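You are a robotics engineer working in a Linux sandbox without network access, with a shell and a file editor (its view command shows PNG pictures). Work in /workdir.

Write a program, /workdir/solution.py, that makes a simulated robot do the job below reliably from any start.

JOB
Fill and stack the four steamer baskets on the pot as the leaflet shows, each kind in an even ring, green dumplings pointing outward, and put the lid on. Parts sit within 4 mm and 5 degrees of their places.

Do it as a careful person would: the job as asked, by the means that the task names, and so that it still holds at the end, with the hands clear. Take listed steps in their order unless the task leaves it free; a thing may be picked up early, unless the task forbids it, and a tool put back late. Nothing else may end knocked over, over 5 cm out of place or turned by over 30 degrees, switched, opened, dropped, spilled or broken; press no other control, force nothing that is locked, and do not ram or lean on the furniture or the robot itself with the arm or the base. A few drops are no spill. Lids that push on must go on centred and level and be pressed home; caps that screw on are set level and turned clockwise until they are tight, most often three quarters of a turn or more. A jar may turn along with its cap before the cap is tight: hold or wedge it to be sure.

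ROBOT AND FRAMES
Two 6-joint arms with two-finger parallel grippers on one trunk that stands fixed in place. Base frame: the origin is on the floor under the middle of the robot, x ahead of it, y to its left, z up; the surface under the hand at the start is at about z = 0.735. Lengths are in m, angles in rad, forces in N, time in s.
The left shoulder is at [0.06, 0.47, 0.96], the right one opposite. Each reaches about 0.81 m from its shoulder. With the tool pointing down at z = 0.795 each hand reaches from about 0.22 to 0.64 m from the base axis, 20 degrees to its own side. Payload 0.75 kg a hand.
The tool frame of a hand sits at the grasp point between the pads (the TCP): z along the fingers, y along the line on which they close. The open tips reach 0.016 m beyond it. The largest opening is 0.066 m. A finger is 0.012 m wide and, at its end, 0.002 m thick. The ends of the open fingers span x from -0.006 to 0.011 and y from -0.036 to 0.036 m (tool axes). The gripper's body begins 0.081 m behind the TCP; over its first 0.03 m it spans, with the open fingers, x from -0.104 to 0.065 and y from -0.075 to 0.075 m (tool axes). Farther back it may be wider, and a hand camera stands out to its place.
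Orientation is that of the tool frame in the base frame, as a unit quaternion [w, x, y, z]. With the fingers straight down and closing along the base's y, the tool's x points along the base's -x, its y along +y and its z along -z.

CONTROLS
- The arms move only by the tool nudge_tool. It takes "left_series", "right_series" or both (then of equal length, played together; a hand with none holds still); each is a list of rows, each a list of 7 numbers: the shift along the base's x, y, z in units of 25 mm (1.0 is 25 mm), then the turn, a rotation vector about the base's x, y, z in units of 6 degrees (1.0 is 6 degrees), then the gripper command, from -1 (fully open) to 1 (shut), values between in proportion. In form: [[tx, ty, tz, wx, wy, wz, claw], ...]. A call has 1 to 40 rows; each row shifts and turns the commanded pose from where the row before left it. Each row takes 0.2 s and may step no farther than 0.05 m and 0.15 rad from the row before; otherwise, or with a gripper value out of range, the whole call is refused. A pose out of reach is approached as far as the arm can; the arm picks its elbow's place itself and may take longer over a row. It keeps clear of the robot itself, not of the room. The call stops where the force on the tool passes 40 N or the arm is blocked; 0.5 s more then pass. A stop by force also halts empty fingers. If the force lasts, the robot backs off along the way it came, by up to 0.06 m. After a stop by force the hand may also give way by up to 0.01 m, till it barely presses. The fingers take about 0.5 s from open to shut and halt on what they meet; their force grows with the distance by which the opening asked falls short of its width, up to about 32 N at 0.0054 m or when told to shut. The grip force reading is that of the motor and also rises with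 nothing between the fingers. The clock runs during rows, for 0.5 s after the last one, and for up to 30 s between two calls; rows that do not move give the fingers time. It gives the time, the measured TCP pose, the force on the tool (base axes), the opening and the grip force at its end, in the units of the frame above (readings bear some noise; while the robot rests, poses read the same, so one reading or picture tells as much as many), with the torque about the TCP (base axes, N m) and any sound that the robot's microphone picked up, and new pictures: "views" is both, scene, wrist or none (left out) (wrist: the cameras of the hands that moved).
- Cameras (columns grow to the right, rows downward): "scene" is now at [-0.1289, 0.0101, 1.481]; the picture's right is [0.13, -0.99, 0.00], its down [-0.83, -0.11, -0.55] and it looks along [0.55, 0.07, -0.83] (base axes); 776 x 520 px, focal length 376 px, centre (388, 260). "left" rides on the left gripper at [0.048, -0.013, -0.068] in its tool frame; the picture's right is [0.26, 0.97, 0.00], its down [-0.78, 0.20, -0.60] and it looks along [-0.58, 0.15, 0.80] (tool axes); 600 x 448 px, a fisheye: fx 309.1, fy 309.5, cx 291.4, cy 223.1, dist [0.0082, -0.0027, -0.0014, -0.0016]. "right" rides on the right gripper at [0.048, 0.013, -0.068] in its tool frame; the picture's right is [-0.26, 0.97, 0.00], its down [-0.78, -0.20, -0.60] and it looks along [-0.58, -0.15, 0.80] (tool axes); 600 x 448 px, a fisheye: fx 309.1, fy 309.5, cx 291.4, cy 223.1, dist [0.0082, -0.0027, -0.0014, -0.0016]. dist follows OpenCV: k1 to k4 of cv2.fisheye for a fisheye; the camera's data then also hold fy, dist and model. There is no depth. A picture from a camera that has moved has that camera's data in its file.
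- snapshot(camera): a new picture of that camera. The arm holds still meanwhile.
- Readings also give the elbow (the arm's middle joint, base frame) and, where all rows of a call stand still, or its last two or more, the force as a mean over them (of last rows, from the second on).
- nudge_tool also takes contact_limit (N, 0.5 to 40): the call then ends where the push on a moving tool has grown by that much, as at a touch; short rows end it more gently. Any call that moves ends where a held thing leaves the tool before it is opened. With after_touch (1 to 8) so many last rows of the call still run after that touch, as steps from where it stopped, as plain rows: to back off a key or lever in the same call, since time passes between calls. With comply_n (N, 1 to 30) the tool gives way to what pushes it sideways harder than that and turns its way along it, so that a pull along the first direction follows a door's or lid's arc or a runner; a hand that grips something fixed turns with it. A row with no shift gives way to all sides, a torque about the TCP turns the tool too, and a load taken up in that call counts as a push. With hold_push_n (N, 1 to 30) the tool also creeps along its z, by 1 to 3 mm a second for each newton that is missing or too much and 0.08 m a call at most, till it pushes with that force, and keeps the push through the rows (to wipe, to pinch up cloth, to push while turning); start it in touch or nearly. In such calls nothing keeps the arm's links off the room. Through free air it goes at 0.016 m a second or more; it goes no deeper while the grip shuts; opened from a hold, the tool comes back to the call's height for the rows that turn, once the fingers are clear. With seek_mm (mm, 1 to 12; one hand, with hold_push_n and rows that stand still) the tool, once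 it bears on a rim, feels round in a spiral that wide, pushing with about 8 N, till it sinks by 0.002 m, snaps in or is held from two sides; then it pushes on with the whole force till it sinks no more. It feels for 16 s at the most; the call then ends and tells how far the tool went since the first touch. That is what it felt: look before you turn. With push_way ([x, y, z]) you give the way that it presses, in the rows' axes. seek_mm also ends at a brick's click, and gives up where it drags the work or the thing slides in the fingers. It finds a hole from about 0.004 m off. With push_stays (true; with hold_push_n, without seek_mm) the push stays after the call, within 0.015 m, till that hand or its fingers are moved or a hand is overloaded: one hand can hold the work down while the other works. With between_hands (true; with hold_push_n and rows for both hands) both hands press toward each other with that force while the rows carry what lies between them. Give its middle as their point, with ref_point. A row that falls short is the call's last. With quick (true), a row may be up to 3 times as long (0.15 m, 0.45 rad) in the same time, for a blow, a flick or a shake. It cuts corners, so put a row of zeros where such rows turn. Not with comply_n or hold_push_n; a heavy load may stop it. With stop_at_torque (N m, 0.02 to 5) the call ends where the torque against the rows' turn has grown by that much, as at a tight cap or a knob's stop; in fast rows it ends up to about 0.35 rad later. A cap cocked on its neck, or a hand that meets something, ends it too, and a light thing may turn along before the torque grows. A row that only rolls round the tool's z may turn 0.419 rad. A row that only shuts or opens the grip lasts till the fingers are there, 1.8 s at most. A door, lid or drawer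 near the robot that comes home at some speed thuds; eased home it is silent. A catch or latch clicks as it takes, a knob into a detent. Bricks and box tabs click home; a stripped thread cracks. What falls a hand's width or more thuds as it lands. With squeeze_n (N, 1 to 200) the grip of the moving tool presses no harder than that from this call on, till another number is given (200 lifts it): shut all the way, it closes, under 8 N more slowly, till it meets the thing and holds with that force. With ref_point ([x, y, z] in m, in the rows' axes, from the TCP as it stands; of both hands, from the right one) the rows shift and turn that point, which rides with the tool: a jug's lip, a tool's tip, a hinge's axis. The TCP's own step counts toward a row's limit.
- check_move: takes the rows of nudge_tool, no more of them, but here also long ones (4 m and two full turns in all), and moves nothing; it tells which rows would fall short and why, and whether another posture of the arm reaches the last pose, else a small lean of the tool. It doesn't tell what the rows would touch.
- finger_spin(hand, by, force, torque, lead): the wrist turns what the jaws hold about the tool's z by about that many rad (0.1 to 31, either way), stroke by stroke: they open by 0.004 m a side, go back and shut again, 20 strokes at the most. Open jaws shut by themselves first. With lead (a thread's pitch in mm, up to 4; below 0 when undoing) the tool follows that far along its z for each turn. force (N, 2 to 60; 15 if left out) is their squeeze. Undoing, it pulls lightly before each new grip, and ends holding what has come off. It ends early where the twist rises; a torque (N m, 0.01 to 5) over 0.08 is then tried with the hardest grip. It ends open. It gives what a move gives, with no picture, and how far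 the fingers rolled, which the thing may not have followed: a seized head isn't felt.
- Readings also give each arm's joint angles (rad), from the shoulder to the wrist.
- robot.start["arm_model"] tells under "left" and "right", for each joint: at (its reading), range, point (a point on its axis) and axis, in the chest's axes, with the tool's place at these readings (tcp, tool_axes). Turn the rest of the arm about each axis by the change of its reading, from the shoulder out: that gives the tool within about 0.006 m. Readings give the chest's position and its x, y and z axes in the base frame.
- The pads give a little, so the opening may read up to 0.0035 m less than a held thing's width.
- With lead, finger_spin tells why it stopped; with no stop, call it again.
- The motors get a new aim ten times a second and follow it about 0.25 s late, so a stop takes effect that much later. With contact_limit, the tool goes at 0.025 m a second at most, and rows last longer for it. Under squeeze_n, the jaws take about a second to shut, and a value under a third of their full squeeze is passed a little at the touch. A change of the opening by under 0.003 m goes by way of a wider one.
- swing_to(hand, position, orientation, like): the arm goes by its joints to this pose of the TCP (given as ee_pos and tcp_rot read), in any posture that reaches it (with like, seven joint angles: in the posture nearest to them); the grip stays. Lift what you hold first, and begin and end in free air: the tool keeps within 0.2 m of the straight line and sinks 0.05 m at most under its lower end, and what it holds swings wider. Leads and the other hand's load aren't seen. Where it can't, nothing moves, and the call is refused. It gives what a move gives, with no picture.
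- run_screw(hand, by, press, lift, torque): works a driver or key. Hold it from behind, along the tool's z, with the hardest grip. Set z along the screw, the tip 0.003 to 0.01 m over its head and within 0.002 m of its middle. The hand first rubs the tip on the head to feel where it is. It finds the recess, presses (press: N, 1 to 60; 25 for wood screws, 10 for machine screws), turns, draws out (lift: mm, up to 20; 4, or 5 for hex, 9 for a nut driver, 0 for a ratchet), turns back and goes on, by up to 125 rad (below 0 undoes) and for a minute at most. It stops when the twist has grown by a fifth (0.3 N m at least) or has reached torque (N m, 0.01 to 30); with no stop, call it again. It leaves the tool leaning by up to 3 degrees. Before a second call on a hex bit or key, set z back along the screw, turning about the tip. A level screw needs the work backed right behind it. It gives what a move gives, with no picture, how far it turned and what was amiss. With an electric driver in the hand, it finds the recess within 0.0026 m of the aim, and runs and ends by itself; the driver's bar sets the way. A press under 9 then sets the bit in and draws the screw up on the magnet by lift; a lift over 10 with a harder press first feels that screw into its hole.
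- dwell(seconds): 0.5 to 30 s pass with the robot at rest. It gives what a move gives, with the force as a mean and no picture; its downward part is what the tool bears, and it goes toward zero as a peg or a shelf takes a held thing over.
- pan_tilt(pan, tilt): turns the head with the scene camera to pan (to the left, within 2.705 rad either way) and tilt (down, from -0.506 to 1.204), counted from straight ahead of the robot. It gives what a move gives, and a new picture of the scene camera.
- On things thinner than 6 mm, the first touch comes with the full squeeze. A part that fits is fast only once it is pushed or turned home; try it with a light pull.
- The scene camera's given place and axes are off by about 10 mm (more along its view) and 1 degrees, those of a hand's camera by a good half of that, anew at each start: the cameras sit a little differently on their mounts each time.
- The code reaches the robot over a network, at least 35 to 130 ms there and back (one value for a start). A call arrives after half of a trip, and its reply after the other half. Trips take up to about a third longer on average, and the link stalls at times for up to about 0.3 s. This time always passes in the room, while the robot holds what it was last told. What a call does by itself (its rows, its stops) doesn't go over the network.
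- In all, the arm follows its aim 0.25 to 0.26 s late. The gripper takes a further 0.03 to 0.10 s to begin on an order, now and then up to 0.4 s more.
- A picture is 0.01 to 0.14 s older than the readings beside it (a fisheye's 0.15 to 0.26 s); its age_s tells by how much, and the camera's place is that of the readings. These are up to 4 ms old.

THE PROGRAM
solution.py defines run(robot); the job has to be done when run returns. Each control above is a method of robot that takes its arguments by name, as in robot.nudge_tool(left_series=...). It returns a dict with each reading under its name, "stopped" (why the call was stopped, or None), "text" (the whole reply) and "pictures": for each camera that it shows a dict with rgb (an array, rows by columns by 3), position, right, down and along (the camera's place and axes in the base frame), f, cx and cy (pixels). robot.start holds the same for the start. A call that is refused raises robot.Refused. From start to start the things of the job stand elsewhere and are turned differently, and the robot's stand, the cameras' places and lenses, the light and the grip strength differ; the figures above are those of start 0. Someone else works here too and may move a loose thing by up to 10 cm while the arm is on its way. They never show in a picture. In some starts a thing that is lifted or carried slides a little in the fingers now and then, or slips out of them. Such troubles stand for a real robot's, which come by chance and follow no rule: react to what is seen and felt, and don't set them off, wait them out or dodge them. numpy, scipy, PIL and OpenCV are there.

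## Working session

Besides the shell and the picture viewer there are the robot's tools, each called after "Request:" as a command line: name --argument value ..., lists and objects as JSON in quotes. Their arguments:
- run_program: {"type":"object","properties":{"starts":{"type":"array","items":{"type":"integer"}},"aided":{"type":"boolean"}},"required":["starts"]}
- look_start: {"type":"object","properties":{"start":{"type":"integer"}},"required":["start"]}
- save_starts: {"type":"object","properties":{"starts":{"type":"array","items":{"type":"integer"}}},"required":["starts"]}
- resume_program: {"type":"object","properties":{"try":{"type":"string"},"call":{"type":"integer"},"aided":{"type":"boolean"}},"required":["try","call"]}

Start 0 reads:
t: 0.0
left_ee_pos: [0.2828, 0.0574, 1.0583]
left_tcp_rot: [-0.003, 0.002, 1.0, 0.008]
left_force: [0.5, -0.9, -0.3]
left_wrist_torque: [-0.02, -0.02, 0.01]
left_gripper_width: 0.066
left_grip_force: 0.1
left_joint angles: [1.077, 0.419, 0.0, 0.991, 0.0, 1.749, 1.072]
left_elbow: [0.1439, 0.315, 1.2101]
right_ee_pos: [0.3457, -0.2345, 1.0599]
right_tcp_rot: [-0.005, -0.001, 1.0, -0.004]
right_force: [1.2, 0.0, 0.6]
right_wrist_torque: [-0.04, 0.0, 0.02]
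right_gripper_width: 0.066
right_grip_force: 0.2
right_joint angles: [0.689, 0.045, 0.0, 1.517, 0.0, 1.593, 0.686]
right_elbow: [0.1159, -0.4241, 1.2568]
chest position: [0.0002, -0.0, 0.9599]
chest axes: [[1.0, 0.0004, 0.0], [-0.0004, 1.0, 0.0], [0.0, 0.0, 1.0]]
head pan, tilt: [0.131, 0.988]
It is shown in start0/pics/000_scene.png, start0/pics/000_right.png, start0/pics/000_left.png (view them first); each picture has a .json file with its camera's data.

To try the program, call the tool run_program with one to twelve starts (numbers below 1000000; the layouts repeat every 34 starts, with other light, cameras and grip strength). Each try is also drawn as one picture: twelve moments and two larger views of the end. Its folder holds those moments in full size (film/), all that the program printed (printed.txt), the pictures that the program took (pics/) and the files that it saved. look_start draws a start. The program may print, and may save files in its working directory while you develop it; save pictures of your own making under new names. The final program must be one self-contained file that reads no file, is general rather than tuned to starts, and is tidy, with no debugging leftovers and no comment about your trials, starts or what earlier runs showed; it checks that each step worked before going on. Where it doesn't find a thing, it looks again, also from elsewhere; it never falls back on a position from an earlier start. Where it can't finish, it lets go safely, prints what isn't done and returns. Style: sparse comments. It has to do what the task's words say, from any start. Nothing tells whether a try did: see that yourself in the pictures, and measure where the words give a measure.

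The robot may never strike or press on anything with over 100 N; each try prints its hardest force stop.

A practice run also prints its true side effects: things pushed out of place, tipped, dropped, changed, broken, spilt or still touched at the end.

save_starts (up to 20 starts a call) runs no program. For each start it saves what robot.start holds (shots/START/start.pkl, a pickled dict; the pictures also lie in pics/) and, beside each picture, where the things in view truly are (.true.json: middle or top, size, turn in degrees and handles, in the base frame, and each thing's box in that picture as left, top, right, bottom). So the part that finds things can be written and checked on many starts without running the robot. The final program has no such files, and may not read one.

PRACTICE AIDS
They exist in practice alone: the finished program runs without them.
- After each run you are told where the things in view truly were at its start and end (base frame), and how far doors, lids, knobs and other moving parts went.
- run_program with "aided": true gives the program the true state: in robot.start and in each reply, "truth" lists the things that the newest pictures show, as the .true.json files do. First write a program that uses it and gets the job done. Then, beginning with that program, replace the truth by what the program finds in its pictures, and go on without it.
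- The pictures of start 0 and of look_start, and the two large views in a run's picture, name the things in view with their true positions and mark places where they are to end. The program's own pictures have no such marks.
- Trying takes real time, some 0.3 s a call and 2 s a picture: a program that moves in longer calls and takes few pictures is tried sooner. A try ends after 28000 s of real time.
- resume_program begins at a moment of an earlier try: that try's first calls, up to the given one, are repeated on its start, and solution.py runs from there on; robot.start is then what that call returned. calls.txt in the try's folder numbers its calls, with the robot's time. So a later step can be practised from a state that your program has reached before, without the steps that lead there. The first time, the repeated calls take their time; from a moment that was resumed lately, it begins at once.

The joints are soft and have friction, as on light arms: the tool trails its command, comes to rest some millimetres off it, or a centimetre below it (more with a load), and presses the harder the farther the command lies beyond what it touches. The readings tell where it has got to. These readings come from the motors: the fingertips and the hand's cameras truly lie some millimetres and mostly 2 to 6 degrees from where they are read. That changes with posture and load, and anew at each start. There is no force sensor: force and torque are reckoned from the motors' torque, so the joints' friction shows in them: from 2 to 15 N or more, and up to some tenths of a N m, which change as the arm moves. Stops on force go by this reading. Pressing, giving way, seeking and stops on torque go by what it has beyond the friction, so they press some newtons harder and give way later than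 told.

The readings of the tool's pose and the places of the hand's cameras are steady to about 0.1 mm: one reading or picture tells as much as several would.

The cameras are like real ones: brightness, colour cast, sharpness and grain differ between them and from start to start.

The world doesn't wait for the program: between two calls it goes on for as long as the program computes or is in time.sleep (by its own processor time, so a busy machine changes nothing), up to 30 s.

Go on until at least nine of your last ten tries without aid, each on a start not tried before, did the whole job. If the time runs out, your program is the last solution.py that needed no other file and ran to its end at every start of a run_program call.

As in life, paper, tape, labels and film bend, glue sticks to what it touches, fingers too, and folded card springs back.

```bash
cd /workdir; ls -laR . | head -50; for f in start0/pics/*.json; do echo $f; cat $f; echo; done; nproc; free -g; python3 -V; pip list 2>/dev/null
```

```text
.:
total 16
drwxr-xr-x  4 agent agent 4096 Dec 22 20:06 .
drwxr-xr-x 22 root  root  4096 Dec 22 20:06 ..
drwxr-xr-x  2 agent agent 4096 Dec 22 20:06 pics
drwxr-xr-x  3 agent agent 4096 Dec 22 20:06 start0

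./pics:
total 8
drwxr-xr-x 2 agent agent 4096 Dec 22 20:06 .
drwxr-xr-x 4 agent agent 4096 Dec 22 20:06 ..

./start0:
total 12
drwxr-xr-x 3 agent agent 4096 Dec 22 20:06 .
drwxr-xr-x 4 agent agent 4096 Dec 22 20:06 ..
drwxr-xr-x 2 agent agent 4096 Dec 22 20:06 pics

./start0/pics:
total 1352
drwxr-xr-x 2 agent agent   4096 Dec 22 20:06 .
drwxr-xr-x 3 agent agent   4096 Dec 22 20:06 ..
-rw-r--r-- 1 agent agent    276 Jan  1  1970 000_left.json
-rw-r--r-- 1 agent agent 372542 Jan  1  1970 000_left.png
-rw-r--r-- 1 agent agent    276 Jan  1  1970 000_right.json
-rw-r--r-- 1 agent agent 446187 Jan  1  1970 000_right.png
-rw-r--r-- 1 agent agent    198 Jan  1  1970 000_scene.json
-rw-r--r-- 1 agent agent 544341 Jan  1  1970 000_scene.png
start0/pics/000_left.json
{"position": [0.2351, 0.0448, 1.1259], "right": [-0.2509, 0.9678, 0.0184], "down": [0.7821, 0.1915, 0.5931], "along": [0.5705, 0.1631, -0.8049], "f": 309.1, "cx": 291.4, "cy": 223.1, "fy": 309.5, "dist": [0.0082, -0.0027, -0.0014, -0.0016], "model": "fisheye", "age_s": 0.204}
start0/pics/000_right.json
{"position": [0.2974, -0.2213, 1.1295], "right": [0.2545, 0.967, -0.0113], "down": [0.783, -0.1993, 0.5892], "along": [0.5674, -0.1588, -0.808], "f": 309.1, "cx": 291.4, "cy": 223.1, "fy": 309.5, "dist": [0.0082, -0.0027, -0.0014, -0.0016], "model": "fisheye", "age_s": 0.238}
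start0/pics/000_scene.json
{"position": [-0.1289, 0.0101, 1.481], "right": [0.1304, -0.9915, 0.0], "down": [-0.8275, -0.1088, -0.5508], "along": [0.5461, 0.0718, -0.8346], "f": 376.2, "cx": 388.0, "cy": 260.0, "age_s": 0.025}
2
               total        used        free      shared  buff/cache   available
Mem:               3           0           3           0           0           3
Swap:              0           0           0
Python 3.13.15
```

View /workdir/start0/pics/000_scene.png

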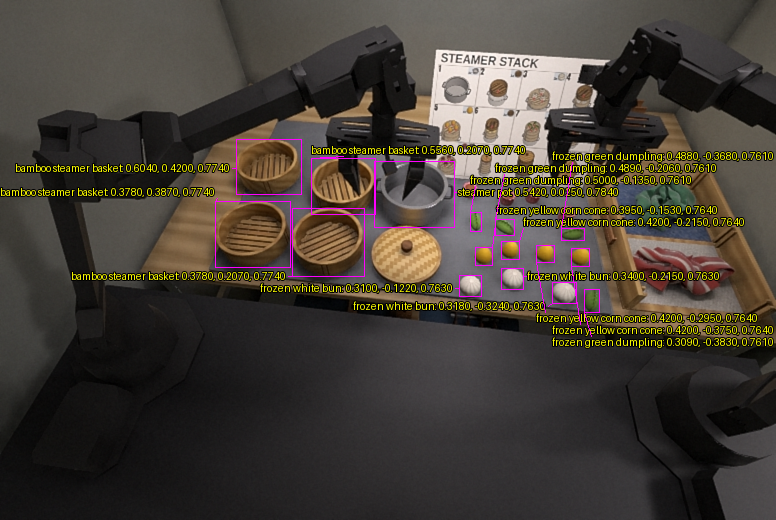

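View /workdir/start0/pics/000_right.png

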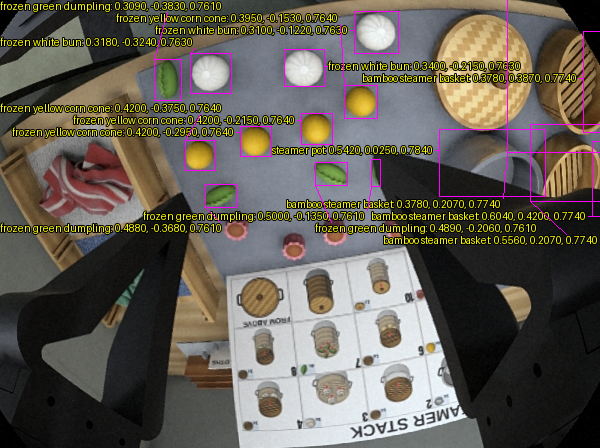

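View /workdir/start0/pics/000_left.png

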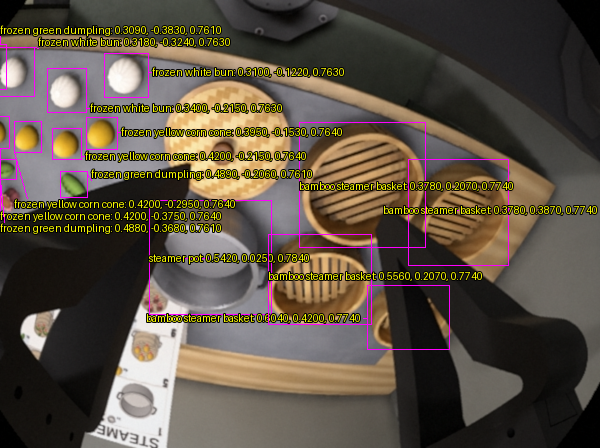

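Request:
save_starts --starts '[0,1,2,3,4,5,6,7,8,9,10,11,12,13,14,15,16,17,18,19]'

```text
shots/0: start.pkl, pics/000_scene.true.json, pics/000_right.true.json, pics/000_left.true.json
shots/1: start.pkl, pics/000_scene.true.json, pics/000_right.true.json, pics/000_left.true.json
shots/2: start.pkl, pics/000_scene.true.json, pics/000_right.true.json, pics/000_left.true.json
shots/3: start.pkl, pics/000_scene.true.json, pics/000_right.true.json, pics/000_left.true.json
shots/4: start.pkl, pics/000_scene.true.json, pics/000_right.true.json, pics/000_left.true.json
shots/5: start.pkl, pics/000_scene.true.json, pics/000_right.true.json, pics/000_left.true.json
shots/6: start.pkl, pics/000_scene.true.json, pics/000_right.true.json, pics/000_left.true.json
shots/7: start.pkl, pics/000_scene.true.json, pics/000_right.true.json, pics/000_left.true.json
shots/8: start.pkl, pics/000_scene.true.json, pics/000_right.true.json, pics/000_left.true.json
shots/9: start.pkl, pics/000_scene.true.json, pics/000_right.true.json, pics/000_left.true.json
shots/10: start.pkl, pics/000_scene.true.json, pics/000_right.true.json, pics/000_left.true.json
shots/11: start.pkl, pics/000_scene.true.json, pics/000_right.true.json, pics/000_left.true.json
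shots/12: start.pkl, pics/000_scene.true.json, pics/000_right.true.json, pics/000_left.true.json
shots/13: start.pkl, pics/000_scene.true.json, pics/000_right.true.json, pics/000_left.true.json
shots/14: start.pkl, pics/000_scene.true.json, pics/000_right.true.json, pics/000_left.true.json
shots/15: start.pkl, pics/000_scene.true.json, pics/000_right.true.json, pics/000_left.true.json
shots/16: start.pkl, pics/000_scene.true.json, pics/000_right.true.json, pics/000_left.true.json
shots/17: start.pkl, pics/000_scene.true.json, pics/000_right.true.json, pics/000_left.true.json
shots/18: start.pkl, pics/000_scene.true.json, pics/000_right.true.json, pics/000_left.true.json
shots/19: start.pkl, pics/000_scene.true.json, pics/000_right.true.json, pics/000_left.true.json
```

Request:
look_start --start 1

```text
t: 0.0
left_ee_pos: [0.3323, 0.1193, 0.9802]
left_tcp_rot: [-0.004, 0.002, 1.0, 0.007]
left_force: [0.3, -0.6, 0.4]
left_wrist_torque: [-0.01, 0.01, 0.0]
left_gripper_width: 0.0661
left_grip_force: 0.1
left_joint angles: [0.911, 0.319, 0.0, 1.405, 0.0, 1.433, 0.908]
left_elbow: [0.1519, 0.3509, 1.226]
right_ee_pos: [0.3257, -0.1351, 1.0214]
right_tcp_rot: [-0.005, -0.002, 1.0, -0.006]
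right_force: [0.2, -0.3, 0.6]
right_wrist_torque: [-0.03, 0.04, 0.02]
right_gripper_width: 0.0661
right_grip_force: 0.0
right_joint angles: [0.901, 0.246, 0.0, 1.375, 0.002, 1.536, 0.895]
right_elbow: [0.1411, -0.367, 1.2362]
chest position: [0.0, -0.0, 0.96]
chest axes: [[1.0, 0.0, 0.0], [0.0, 1.0, 0.0], [0.0, 0.0, 1.0]]
head pan, tilt: [0.11, 1.004]
pictures: runs/002_start1/pics/000_scene.png, runs/002_start1/pics/000_right.png, runs/002_start1/pics/000_left.png
```

Request:
save_starts --starts '[20,21,22,23,24,25,26,27,28,29,30,31,32,33]'

```text
shots/20: start.pkl, pics/000_scene.true.json, pics/000_right.true.json, pics/000_left.true.json
shots/21: start.pkl, pics/000_scene.true.json, pics/000_right.true.json, pics/000_left.true.json
shots/22: start.pkl, pics/000_scene.true.json, pics/000_right.true.json, pics/000_left.true.json
shots/23: start.pkl, pics/000_scene.true.json, pics/000_right.true.json, pics/000_left.true.json
shots/24: start.pkl, pics/000_scene.true.json, pics/000_right.true.json, pics/000_left.true.json
shots/25: start.pkl, pics/000_scene.true.json, pics/000_right.true.json, pics/000_left.true.json
shots/26: start.pkl, pics/000_scene.true.json, pics/000_right.true.json, pics/000_left.true.json
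shots/27: start.pkl, pics/000_scene.true.json, pics/000_right.true.json, pics/000_left.true.json
shots/28: start.pkl, pics/000_scene.true.json, pics/000_right.true.json, pics/000_left.true.json
shots/29: start.pkl, pics/000_scene.true.json, pics/000_right.true.json, pics/000_left.true.json
shots/30: start.pkl, pics/000_scene.true.json, pics/000_right.true.json, pics/000_left.true.json
shots/31: start.pkl, pics/000_scene.true.json, pics/000_right.true.json, pics/000_left.true.json
shots/32: start.pkl, pics/000_scene.true.json, pics/000_right.true.json, pics/000_left.true.json
shots/33: start.pkl, pics/000_scene.true.json, pics/000_right.true.json, pics/000_left.true.json
```

```bash
cd /workdir; mkdir -p tmp; python3 -c "
import cv2,numpy as np,pickle
ims=[pickle.load(open(f'shots/{i}/start.pkl','rb'))['pictures']['scene']['rgb'][:,:,::-1] for i in range(34)]
for k in range(0,34,6):
    t=[]
    for i in range(k,k+6):
        im=ims[i%34][20:360,100:776].copy(); cv2.putText(im,str(i),(5,25),0,0.9,(0,255,255),2); t.append(im)
    cv2.imwrite(f'tmp/sheet{k}.png',np.vstack([np.hstack(t[j:j+2]) for j in (0,2,4)]))
"
```

```text
(no output)
```

View /workdir/tmp/sheet0.png

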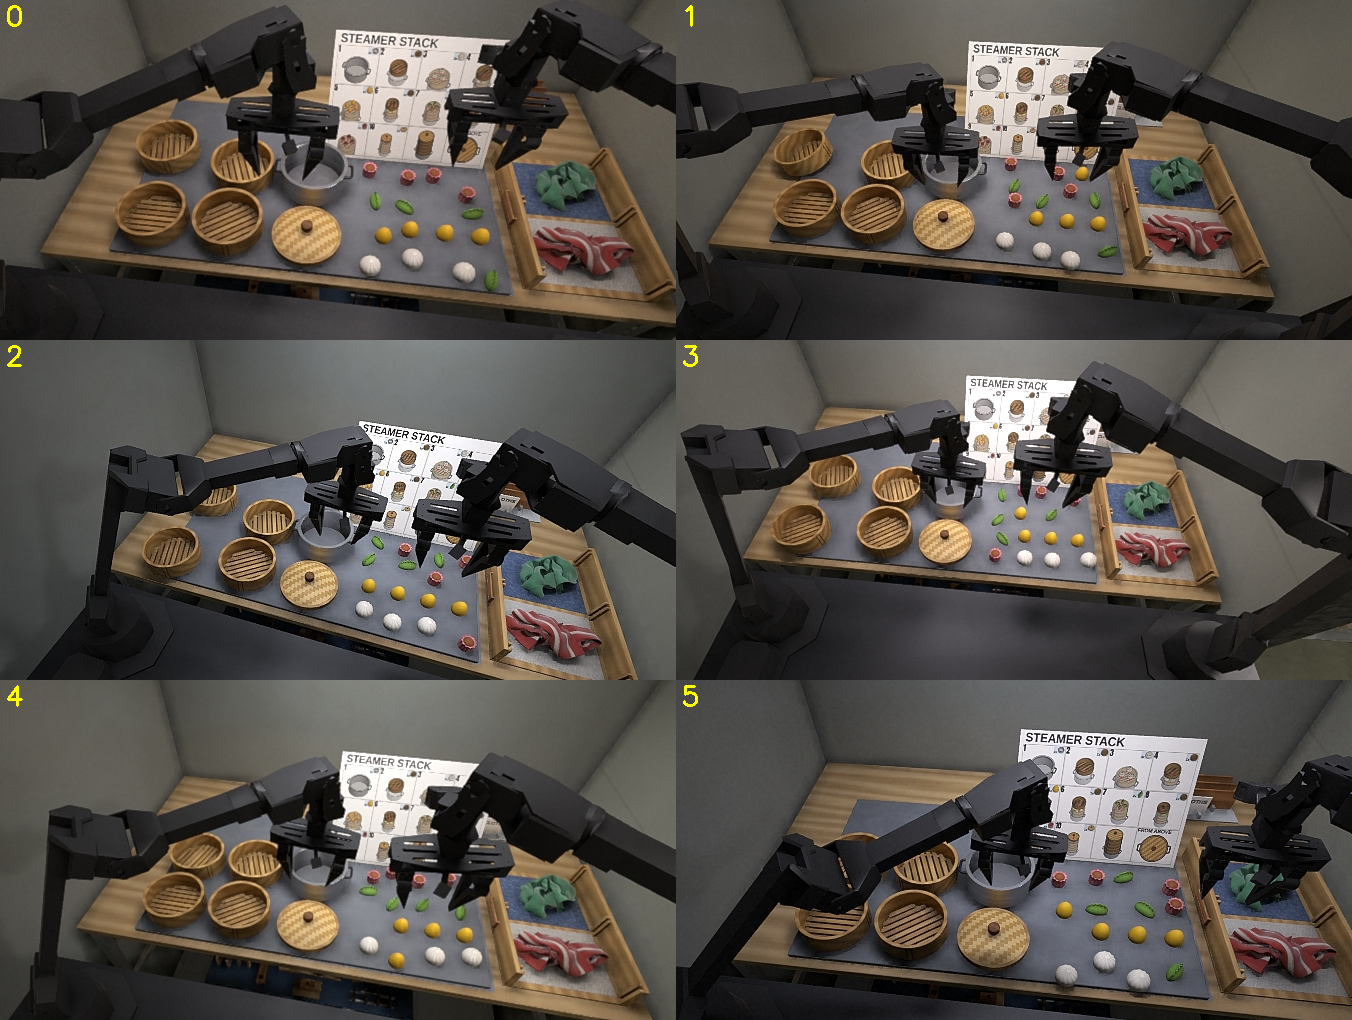

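View /workdir/tmp/sheet6.png

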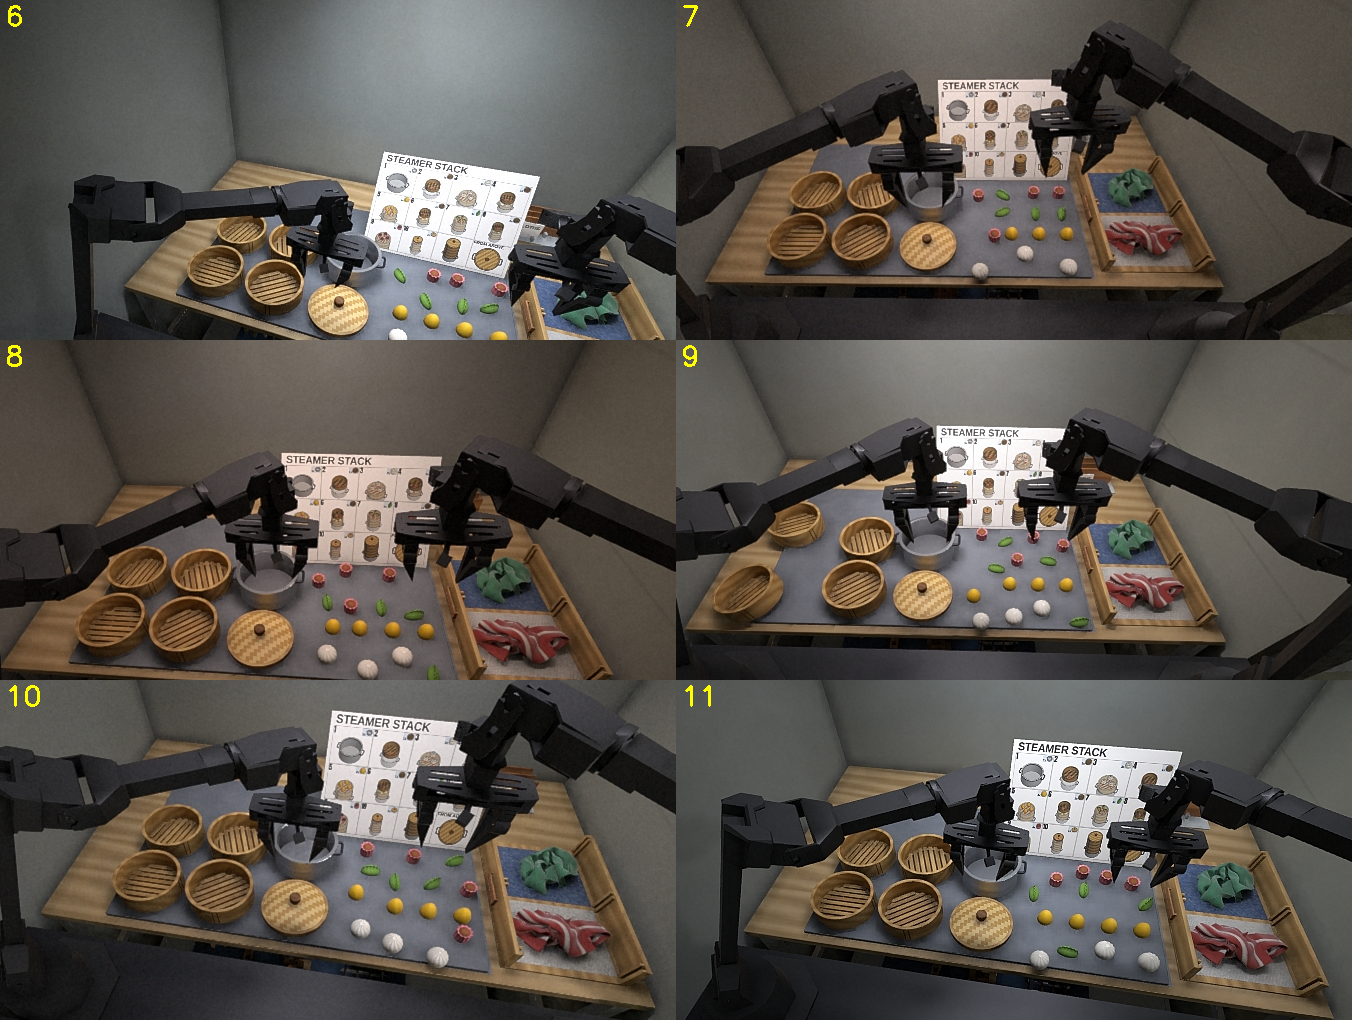

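View /workdir/runs/002_start1/pics/000_scene.png

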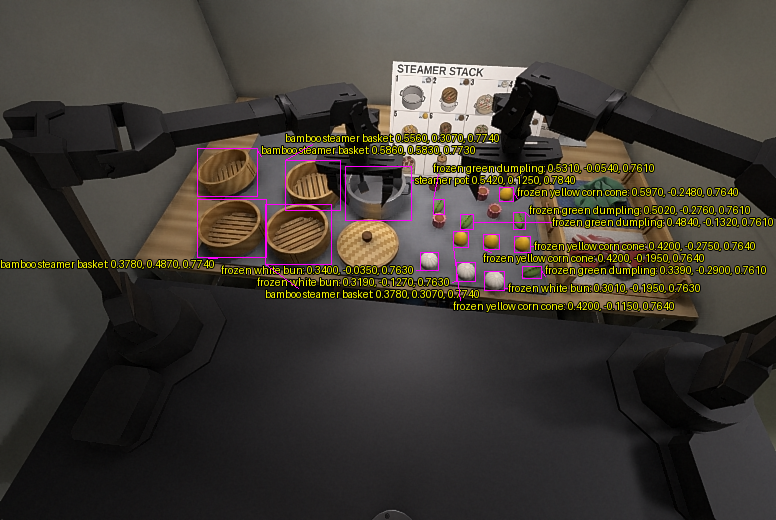

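```bash
cd /workdir; python3 -c "
import json,numpy as np
for i in range(34):
    T={}
    for c in ('scene','left','right'):
        for t in json.load(open(f'shots/{i}/pics/000_{c}.true.json'))['things']:
            T[(t['name'],tuple(t['centre']))]=t
    s=f'{i}: '
    for nm in ('steamer pot','bamboo steamer basket'):
        s+=nm[-6:]+' '+' '.join(f\"({t['centre'][0]:.3f},{t['centre'][1]:.3f},{t['centre'][2]:.3f}|{t['yaw']:.0f},{t['tilt']})\" for k,t in T.items() if k[0]==nm)+' '
    print(s)
    if i<2: print(set(k[0] for k in T))
allp={}
for i in range(34):
    for c in ('scene','left','right'):
        for t in json.load(open(f'shots/{i}/pics/000_{c}.true.json'))['things']:
            allp.setdefault(t['name'],[]).append(t['centre']+[t['tilt']])
for k,v in allp.items(): v=np.array(v); print(k,len(v),v.min(0),v.max(0))
"
```

```text
0: er pot (0.542,0.025,0.784|-90,0) basket (0.378,0.387,0.774|-90,0) (0.378,0.207,0.774|-53,0) (0.604,0.420,0.774|-166,0) (0.556,0.207,0.774|21,0) 
{'steamer pot', 'frozen green dumpling', 'frozen yellow corn cone', 'frozen white bun', 'bamboo steamer basket'}
1: er pot (0.542,0.125,0.784|-90,0) basket (0.378,0.487,0.774|-90,0) (0.378,0.307,0.774|-53,0) (0.586,0.583,0.773|30,10) (0.556,0.307,0.774|21,0) 
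{'steamer pot', 'frozen green dumpling', 'frozen yellow corn cone', 'frozen white bun', 'bamboo steamer basket'}
2: er pot (0.542,0.125,0.784|-90,0) basket (0.354,0.536,0.774|-163,0) (0.378,0.307,0.774|-53,0) (0.619,0.531,0.774|17,0) (0.556,0.307,0.774|21,0) 
3: er pot (0.542,0.125,0.784|-90,0) basket (0.364,0.565,0.774|123,0) (0.378,0.307,0.774|-53,0) (0.595,0.536,0.774|17,0) (0.556,0.307,0.774|21,0) 
4: er pot (0.594,0.078,0.784|-90,0) basket (0.428,0.439,0.774|-90,0) (0.429,0.259,0.774|-53,0) (0.606,0.440,0.774|-16,0) (0.607,0.260,0.774|21,0) 
5: er pot (0.542,0.025,0.784|-90,0) basket (0.378,0.387,0.774|-90,0) (0.378,0.207,0.774|-53,0) (0.556,0.387,0.774|-16,0) (0.556,0.207,0.774|21,0) 
6: er pot (0.592,0.075,0.784|-90,0) basket (0.428,0.437,0.774|-90,0) (0.428,0.257,0.774|-53,0) (0.606,0.437,0.774|-16,0) (0.606,0.257,0.774|21,0) 
7: er pot (0.542,0.125,0.784|-90,0) basket (0.378,0.487,0.774|-90,0) (0.378,0.307,0.774|-53,0) (0.556,0.487,0.774|-16,0) (0.556,0.307,0.774|21,0) 
8: er pot (0.542,0.125,0.784|-90,0) basket (0.378,0.487,0.774|-90,0) (0.378,0.307,0.774|-53,0) (0.556,0.487,0.774|-16,0) (0.556,0.307,0.774|21,0) 
9: er pot (0.542,0.125,0.784|-90,0) basket (0.358,0.588,0.773|-37,9) (0.378,0.307,0.774|-53,0) (0.621,0.549,0.774|116,0) (0.556,0.307,0.774|21,0) 
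10: er pot (0.542,0.075,0.784|-90,0) basket (0.378,0.437,0.774|-90,0) (0.378,0.257,0.774|-53,0) (0.556,0.437,0.774|-16,0) (0.556,0.257,0.774|21,0) 
11: er pot (0.542,0.075,0.784|-90,0) basket (0.378,0.437,0.774|-90,0) (0.378,0.257,0.774|-53,0) (0.556,0.437,0.774|-16,0) (0.556,0.257,0.774|21,0) 
12: er pot (0.542,0.025,0.784|-90,0) basket (0.378,0.387,0.774|-90,0) (0.378,0.207,0.774|-53,0) (0.556,0.387,0.774|-16,0) (0.556,0.207,0.774|21,0) 
13: er pot (0.542,0.125,0.784|-90,0) basket (0.369,0.564,0.774|86,0) (0.378,0.307,0.774|-53,0) (0.575,0.522,0.774|5,0) (0.556,0.307,0.774|21,0) 
14: er pot (0.542,0.125,0.784|-90,0) basket (0.378,0.487,0.774|-90,0) (0.378,0.307,0.774|-53,0) (0.592,0.536,0.774|-73,0) (0.556,0.307,0.774|21,0) 
15: er pot (0.542,0.025,0.784|-90,0) basket (0.378,0.387,0.774|-90,0) (0.378,0.207,0.774|-53,0) (0.597,0.456,0.774|55,0) (0.556,0.207,0.774|21,0) 
16: er pot (0.542,0.025,0.784|-90,0) basket (0.343,0.458,0.774|-16,10) (0.378,0.207,0.774|-53,0) (0.634,0.435,0.774|-2,0) (0.556,0.207,0.774|21,0) 
17: er pot (0.541,0.121,0.784|-90,0) basket (0.377,0.484,0.774|-90,0) (0.377,0.304,0.774|-53,0) (0.555,0.483,0.774|-16,0) (0.555,0.303,0.774|21,0) 
18: er pot (0.542,0.125,0.784|-90,0) basket (0.378,0.487,0.774|-90,0) (0.378,0.307,0.774|-53,0) (0.556,0.487,0.774|-16,0) (0.556,0.307,0.774|21,0) 
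19: er pot (0.542,0.025,0.784|-90,0) basket (0.378,0.387,0.774|-90,0) (0.378,0.207,0.774|-53,0) (0.631,0.452,0.774|108,0) (0.556,0.207,0.774|21,0) 
20: er pot (0.592,0.175,0.784|-90,0) basket (0.424,0.578,0.774|4,0) (0.428,0.357,0.774|-53,0) (0.679,0.578,0.774|-89,0) (0.606,0.357,0.774|21,0) 
21: er pot (0.543,0.028,0.784|-90,0) basket (0.380,0.390,0.774|-90,0) (0.379,0.210,0.774|-53,0) (0.570,0.439,0.774|-99,0) (0.557,0.210,0.774|21,0) 
22: er pot (0.542,0.025,0.784|-90,0) basket (0.381,0.432,0.774|167,0) (0.378,0.207,0.774|-53,0) (0.592,0.474,0.774|14,0) (0.556,0.207,0.774|21,0) 
23: er pot (0.542,0.075,0.784|-90,0) basket (0.378,0.437,0.774|-90,0) (0.378,0.257,0.774|-53,0) (0.556,0.437,0.774|-16,0) (0.556,0.257,0.774|21,0) 
24: er pot (0.541,0.033,0.784|-90,0) basket (0.375,0.394,0.774|-90,0) (0.376,0.214,0.774|-53,0) (0.587,0.464,0.774|55,0) (0.658,0.237,0.774|94,0) 
25: er pot (0.542,0.025,0.784|-90,0) basket (0.378,0.387,0.774|-90,0) (0.378,0.207,0.774|-53,0) (0.567,0.450,0.774|168,0) (0.556,0.207,0.774|21,0) 
26: er pot (0.539,0.059,0.784|-90,0) basket (0.376,0.421,0.774|-90,0) (0.375,0.241,0.774|-53,0) (0.624,0.460,0.774|18,0) (0.553,0.241,0.774|21,0) 
27: er pot (0.541,0.145,0.784|-90,0) basket (0.357,0.576,0.774|-176,0) (0.377,0.328,0.774|-53,0) (0.537,0.545,0.774|179,0) (0.555,0.327,0.774|21,0) 
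28: er pot (0.544,0.030,0.784|-90,0) basket (0.379,0.392,0.774|-90,0) (0.379,0.212,0.774|-53,0) (0.557,0.392,0.774|-16,0) (0.557,0.212,0.774|21,0) 
29: er pot (0.542,0.125,0.784|-90,0) basket (0.405,0.567,0.774|158,0) (0.378,0.307,0.774|-53,0) (0.626,0.525,0.774|9,0) (0.556,0.307,0.774|21,0) 
30: er pot (0.542,0.026,0.784|-90,0) basket (0.378,0.388,0.774|-90,0) (0.378,0.208,0.774|-53,0) (0.556,0.388,0.774|-16,0) (0.556,0.208,0.774|21,0) 
31: er pot (0.542,0.075,0.784|-90,0) basket (0.397,0.501,0.774|93,0) (0.378,0.257,0.774|-53,0) (0.600,0.488,0.774|-161,0) (0.556,0.257,0.774|21,0) 
32: er pot (0.542,0.125,0.784|-90,0) basket (0.378,0.487,0.774|-90,0) (0.378,0.307,0.774|-53,0) (0.629,0.546,0.774|-124,0) (0.556,0.307,0.774|21,0) 
33: er pot (0.542,0.125,0.784|-90,0) basket (0.378,0.487,0.774|-90,0) (0.378,0.307,0.774|-53,0) (0.602,0.569,0.774|4,0) (0.556,0.307,0.774|21,0) 
steamer pot 102 [0.539 0.025 0.784 0.   ] [0.594 0.175 0.784 0.   ]
bamboo steamer basket 408 [0.343 0.207 0.773 0.   ] [ 0.679  0.588  0.774 10.   ]
frozen white bun 306 [ 0.289 -0.387  0.763  0.   ] [0.515 0.034 0.763 0.   ]
frozen yellow corn cone 405 [ 0.314 -0.375  0.764  0.   ] [0.606 0.015 0.764 0.   ]
frozen green dumpling 408 [ 0.29  -0.413  0.761  0.   ] [0.629 0.015 0.761 0.   ]
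frozen pink rice purse 3 [ 0.566 -0.019  0.762  0.   ] [ 0.566 -0.019  0.762  0.   ]
```

View /workdir/tmp/sheet12.png

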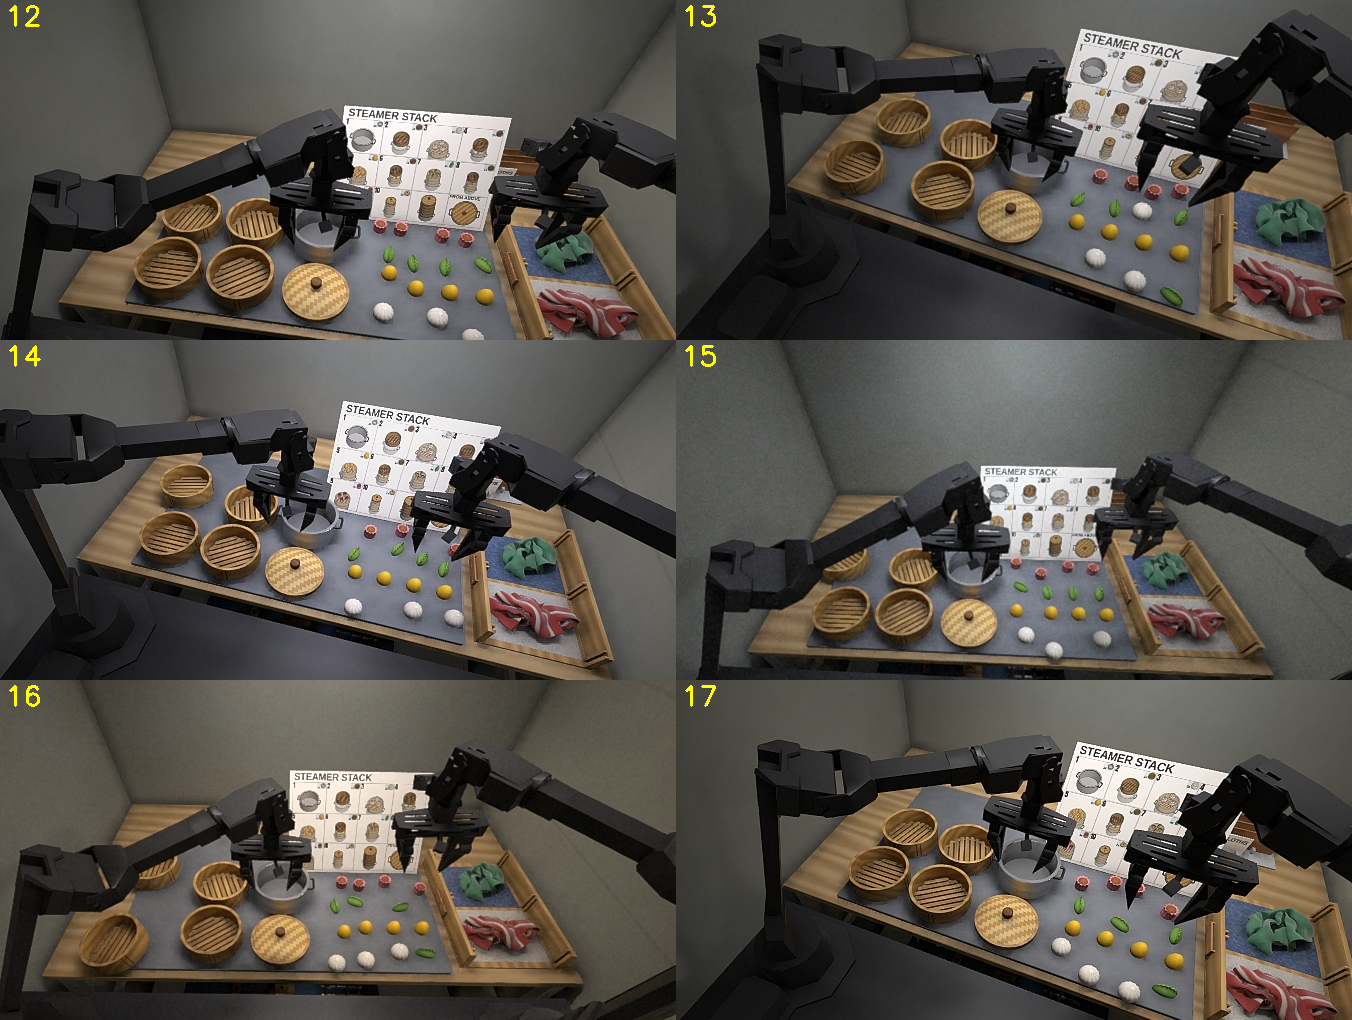

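View /workdir/tmp/sheet18.png

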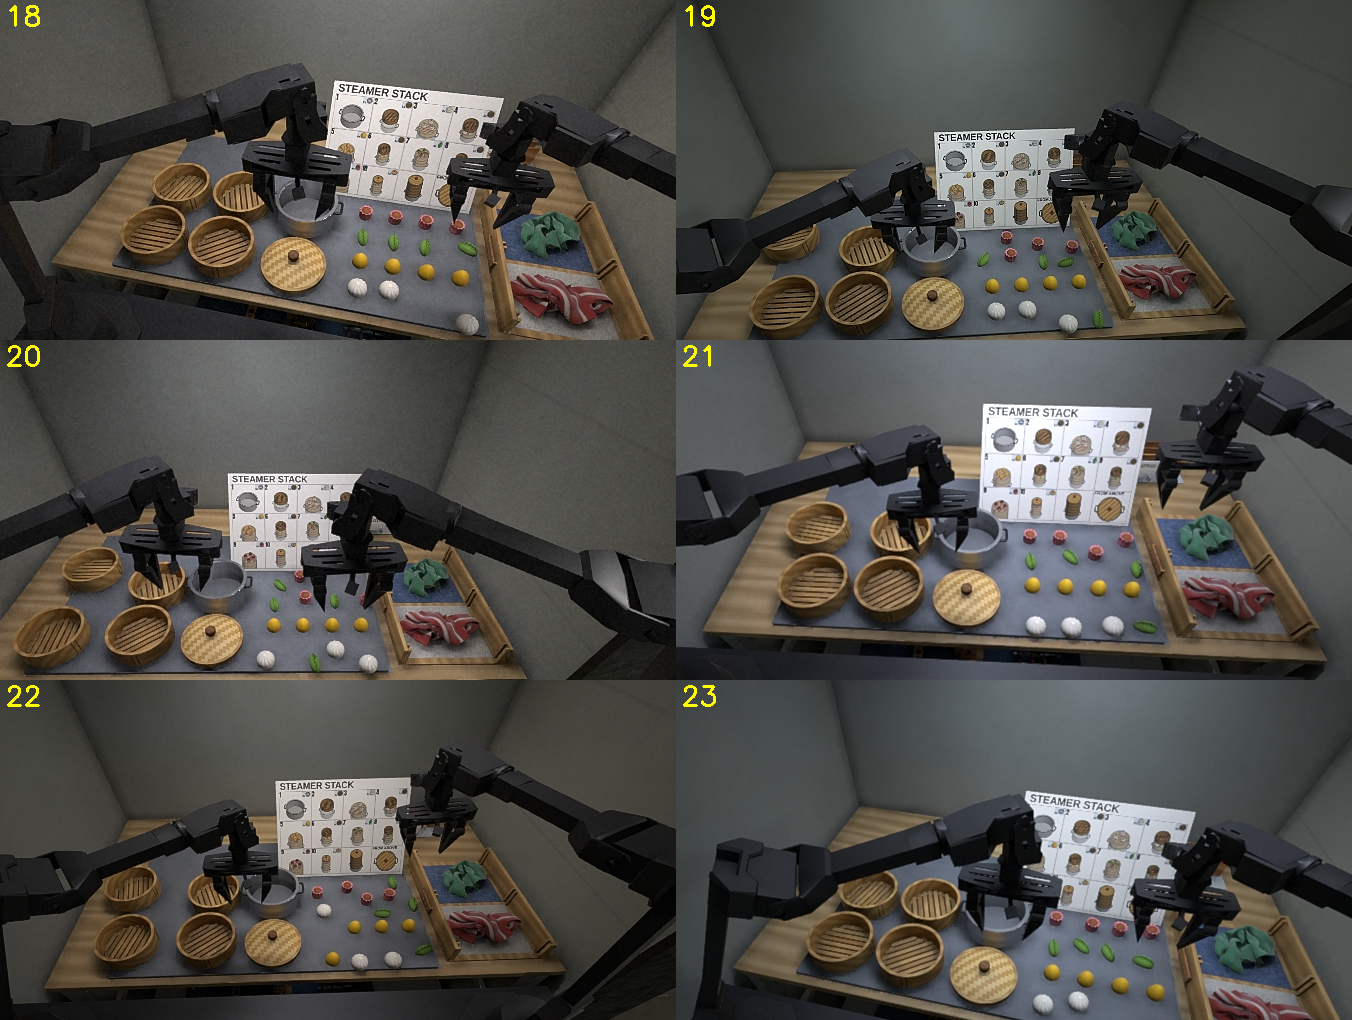

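View /workdir/tmp/sheet24.png

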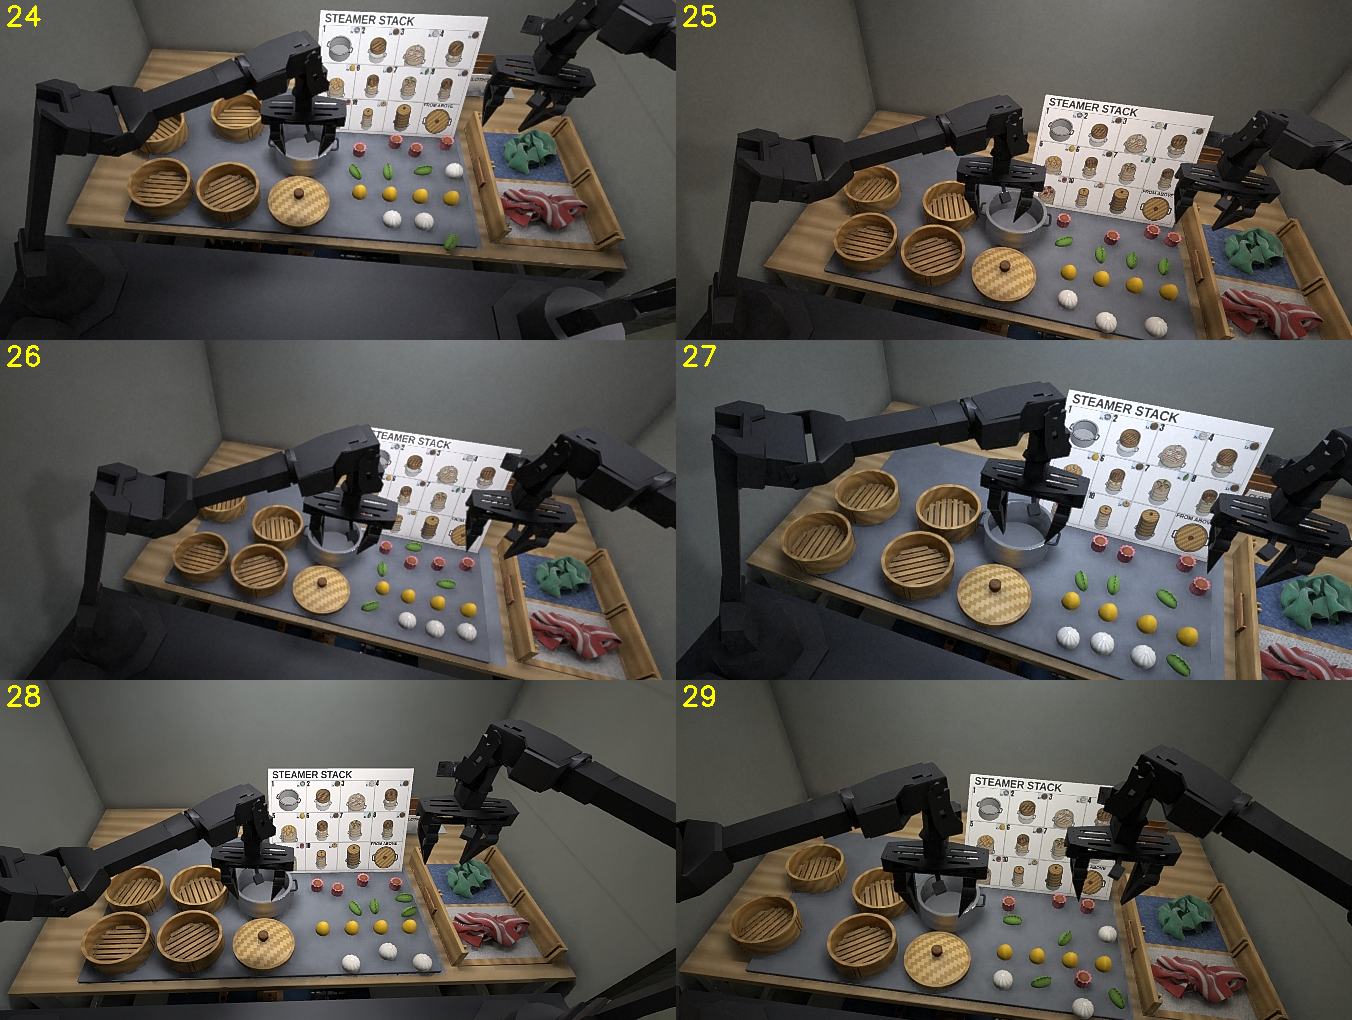

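```bash
cd /workdir; cat > geo.py <<'EOF'
import numpy as np, cv2, json, pickle
def ray(c,uv):
    uv=np.atleast_2d(np.asarray(uv,float))
    if c.get('model')=='fisheye':
        x=(uv[:,0]-c['cx'])/c['f']; y=(uv[:,1]-c['cy'])/c['fy']
        rd=np.hypot(x,y)+1e-12; th=rd.copy(); k=c['dist']
        for _ in range(8):
            t2=th*th; th=rd/(1+t2*(k[0]+t2*(k[1]+t2*(k[2]+t2*k[3]))))
        d=np.c_[np.sin(th)*x/rd,np.sin(th)*y/rd,np.cos(th)]
    else:
        d=np.c_[(uv[:,0]-c['cx'])/c['f'],(uv[:,1]-c['cy'])/c['f'],np.ones(len(uv))]
        d/=np.linalg.norm(d,axis=1)[:,None]
    return d@np.array([c['right'],c['down'],c['along']])
def hit(c,uv,z):
    d=ray(c,uv); p=np.array(c['position'])
    return p+d*((z-p[2])/d[:,2])[:,None]
def proj(c,P):
    q=(np.atleast_2d(P)-np.array(c['position']))@np.array([c['right'],c['down'],c['along']]).T
    if c.get('model')=='fisheye':
        r=np.hypot(q[:,0],q[:,1])+1e-12; th=np.arctan2(r,q[:,2]); k=c['dist']; t2=th*th
        rd=th*(1+t2*(k[0]+t2*(k[1]+t2*(k[2]+t2*k[3]))))
        return np.c_[c['cx']+c['f']*rd*q[:,0]/r,c['cy']+c['fy']*rd*q[:,1]/r]
    return np.c_[c['cx']+c['f']*q[:,0]/q[:,2],c['cy']+c['f']*q[:,1]/q[:,2]]
def start(i): return pickle.load(open(f'/workdir/shots/{i}/start.pkl','rb'))
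EOF
python3 -c "
from geo import *
c=start(21)['pictures']['scene']
b=hit(c,[(406,200),(555,205)],0.747); print(b)
for x in (0.68,0.7,0.72,0.75,0.78,0.8):
    d=ray(c,[(408,84),(575,88)]); p=c['position']; print(p+d*((x-p[0])/d[:,0])[:,None])
im=c['rgb'][70:215,395:590,::-1]; cv2.imwrite('tmp/a.png',cv2.resize(im,None,fx=6,fy=6,interpolation=cv2.INTER_CUBIC))
for i in range(0,34,3):
    s=start(i); print(i,{k:np.round(s['pictures'][k]['f'],1) for k in s['pictures']},s['pictures']['left']['cx'],s['pictures']['right']['cx'],s['pictures']['left']['dist'],s['left_gripper_width'], s['pictures']['scene']['rgb'].shape, s['pictures']['left']['rgb'].shape)
"
```

```text
[[ 0.64936134 -0.00079879  0.747     ]
 [ 0.65433785 -0.4250277   0.747     ]]
[[ 0.68        0.00836862  1.07010053]
 [ 0.68       -0.35647833  1.07249328]]
[[ 0.7         0.00845241  1.05975477]
 [ 0.7        -0.36547033  1.06220704]]
[[ 0.72        0.00853621  1.04940901]
 [ 0.72       -0.37446233  1.05192081]]
[[ 0.75        0.0086619   1.03389038]
 [ 0.75       -0.38795033  1.03649145]]
[[ 0.78        0.0087876   1.01837174]
 [ 0.78       -0.40143832  1.0210621 ]]
[[ 0.8         0.0088714   1.00802598]
 [ 0.8        -0.41043032  1.01077586]]
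0 {'scene': np.float64(376.2), 'right': np.float64(309.1), 'left': np.float64(309.1)} 291.4 291.4 [ 0.0082 -0.0027 -0.0014 -0.0016] 0.066 (520, 776, 3) (448, 600, 3)
3 {'scene': np.float64(294.2), 'right': np.float64(309.1), 'left': np.float64(309.1)} 291.4 291.4 [ 0.0082 -0.0027 -0.0014 -0.0016] 0.066 (520, 776, 3) (448, 600, 3)
6 {'scene': np.float64(328.2), 'right': np.float64(309.1), 'left': np.float64(309.1)} 291.4 291.4 [ 0.0082 -0.0027 -0.0014 -0.0016] 0.066 (520, 776, 3) (448, 600, 3)
9 {'scene': np.float64(318.5), 'right': np.float64(309.1), 'left': np.float64(309.1)} 291.4 291.4 [ 0.0082 -0.0027 -0.0014 -0.0016] 0.066 (520, 776, 3) (448, 600, 3)
12 {'scene': np.float64(362.8), 'right': np.float64(309.1), 'left': np.float64(309.1)} 291.4 291.4 [ 0.0082 -0.0027 -0.0014 -0.0016] 0.0659 (520, 776, 3) (448, 600, 3)
15 {'scene': np.float64(302.1), 'right': np.float64(309.1), 'left': np.float64(309.1)} 291.4 291.4 [ 0.0082 -0.0027 -0.0014 -0.0016] 0.0659 (520, 776, 3) (448, 600, 3)
18 {'scene': np.float64(360.6), 'right': np.float64(309.1), 'left': np.float64(309.1)} 291.4 291.4 [ 0.0082 -0.0027 -0.0014 -0.0016] 0.0659 (520, 776, 3) (448, 600, 3)
21 {'scene': np.float64(365.9), 'right': np.float64(309.1), 'left': np.float64(309.1)} 291.4 291.4 [ 0.0082 -0.0027 -0.0014 -0.0016] 0.0659 (520, 776, 3) (448, 600, 3)
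24 {'scene': np.float64(331.1), 'right': np.float64(309.1), 'left': np.float64(309.1)} 291.4 291.4 [ 0.0082 -0.0027 -0.0014 -0.0016] 0.066 (520, 776, 3) (448, 600, 3)
27 {'scene': np.float64(398.2), 'right': np.float64(309.1), 'left': np.float64(309.1)} 291.4 291.4 [ 0.0082 -0.0027 -0.0014 -0.0016] 0.0659 (520, 776, 3) (448, 600, 3)
30 {'scene': np.float64(400.3), 'right': np.float64(309.1), 'left': np.float64(309.1)} 291.4 291.4 [ 0.0082 -0.0027 -0.0014 -0.0016] 0.0659 (520, 776, 3) (448, 600, 3)
33 {'scene': np.float64(299.0), 'right': np.float64(309.1), 'left': np.float64(309.1)} 291.4 291.4 [ 0.0082 -0.0027 -0.0014 -0.0016] 0.0661 (520, 776, 3) (448, 600, 3)
```

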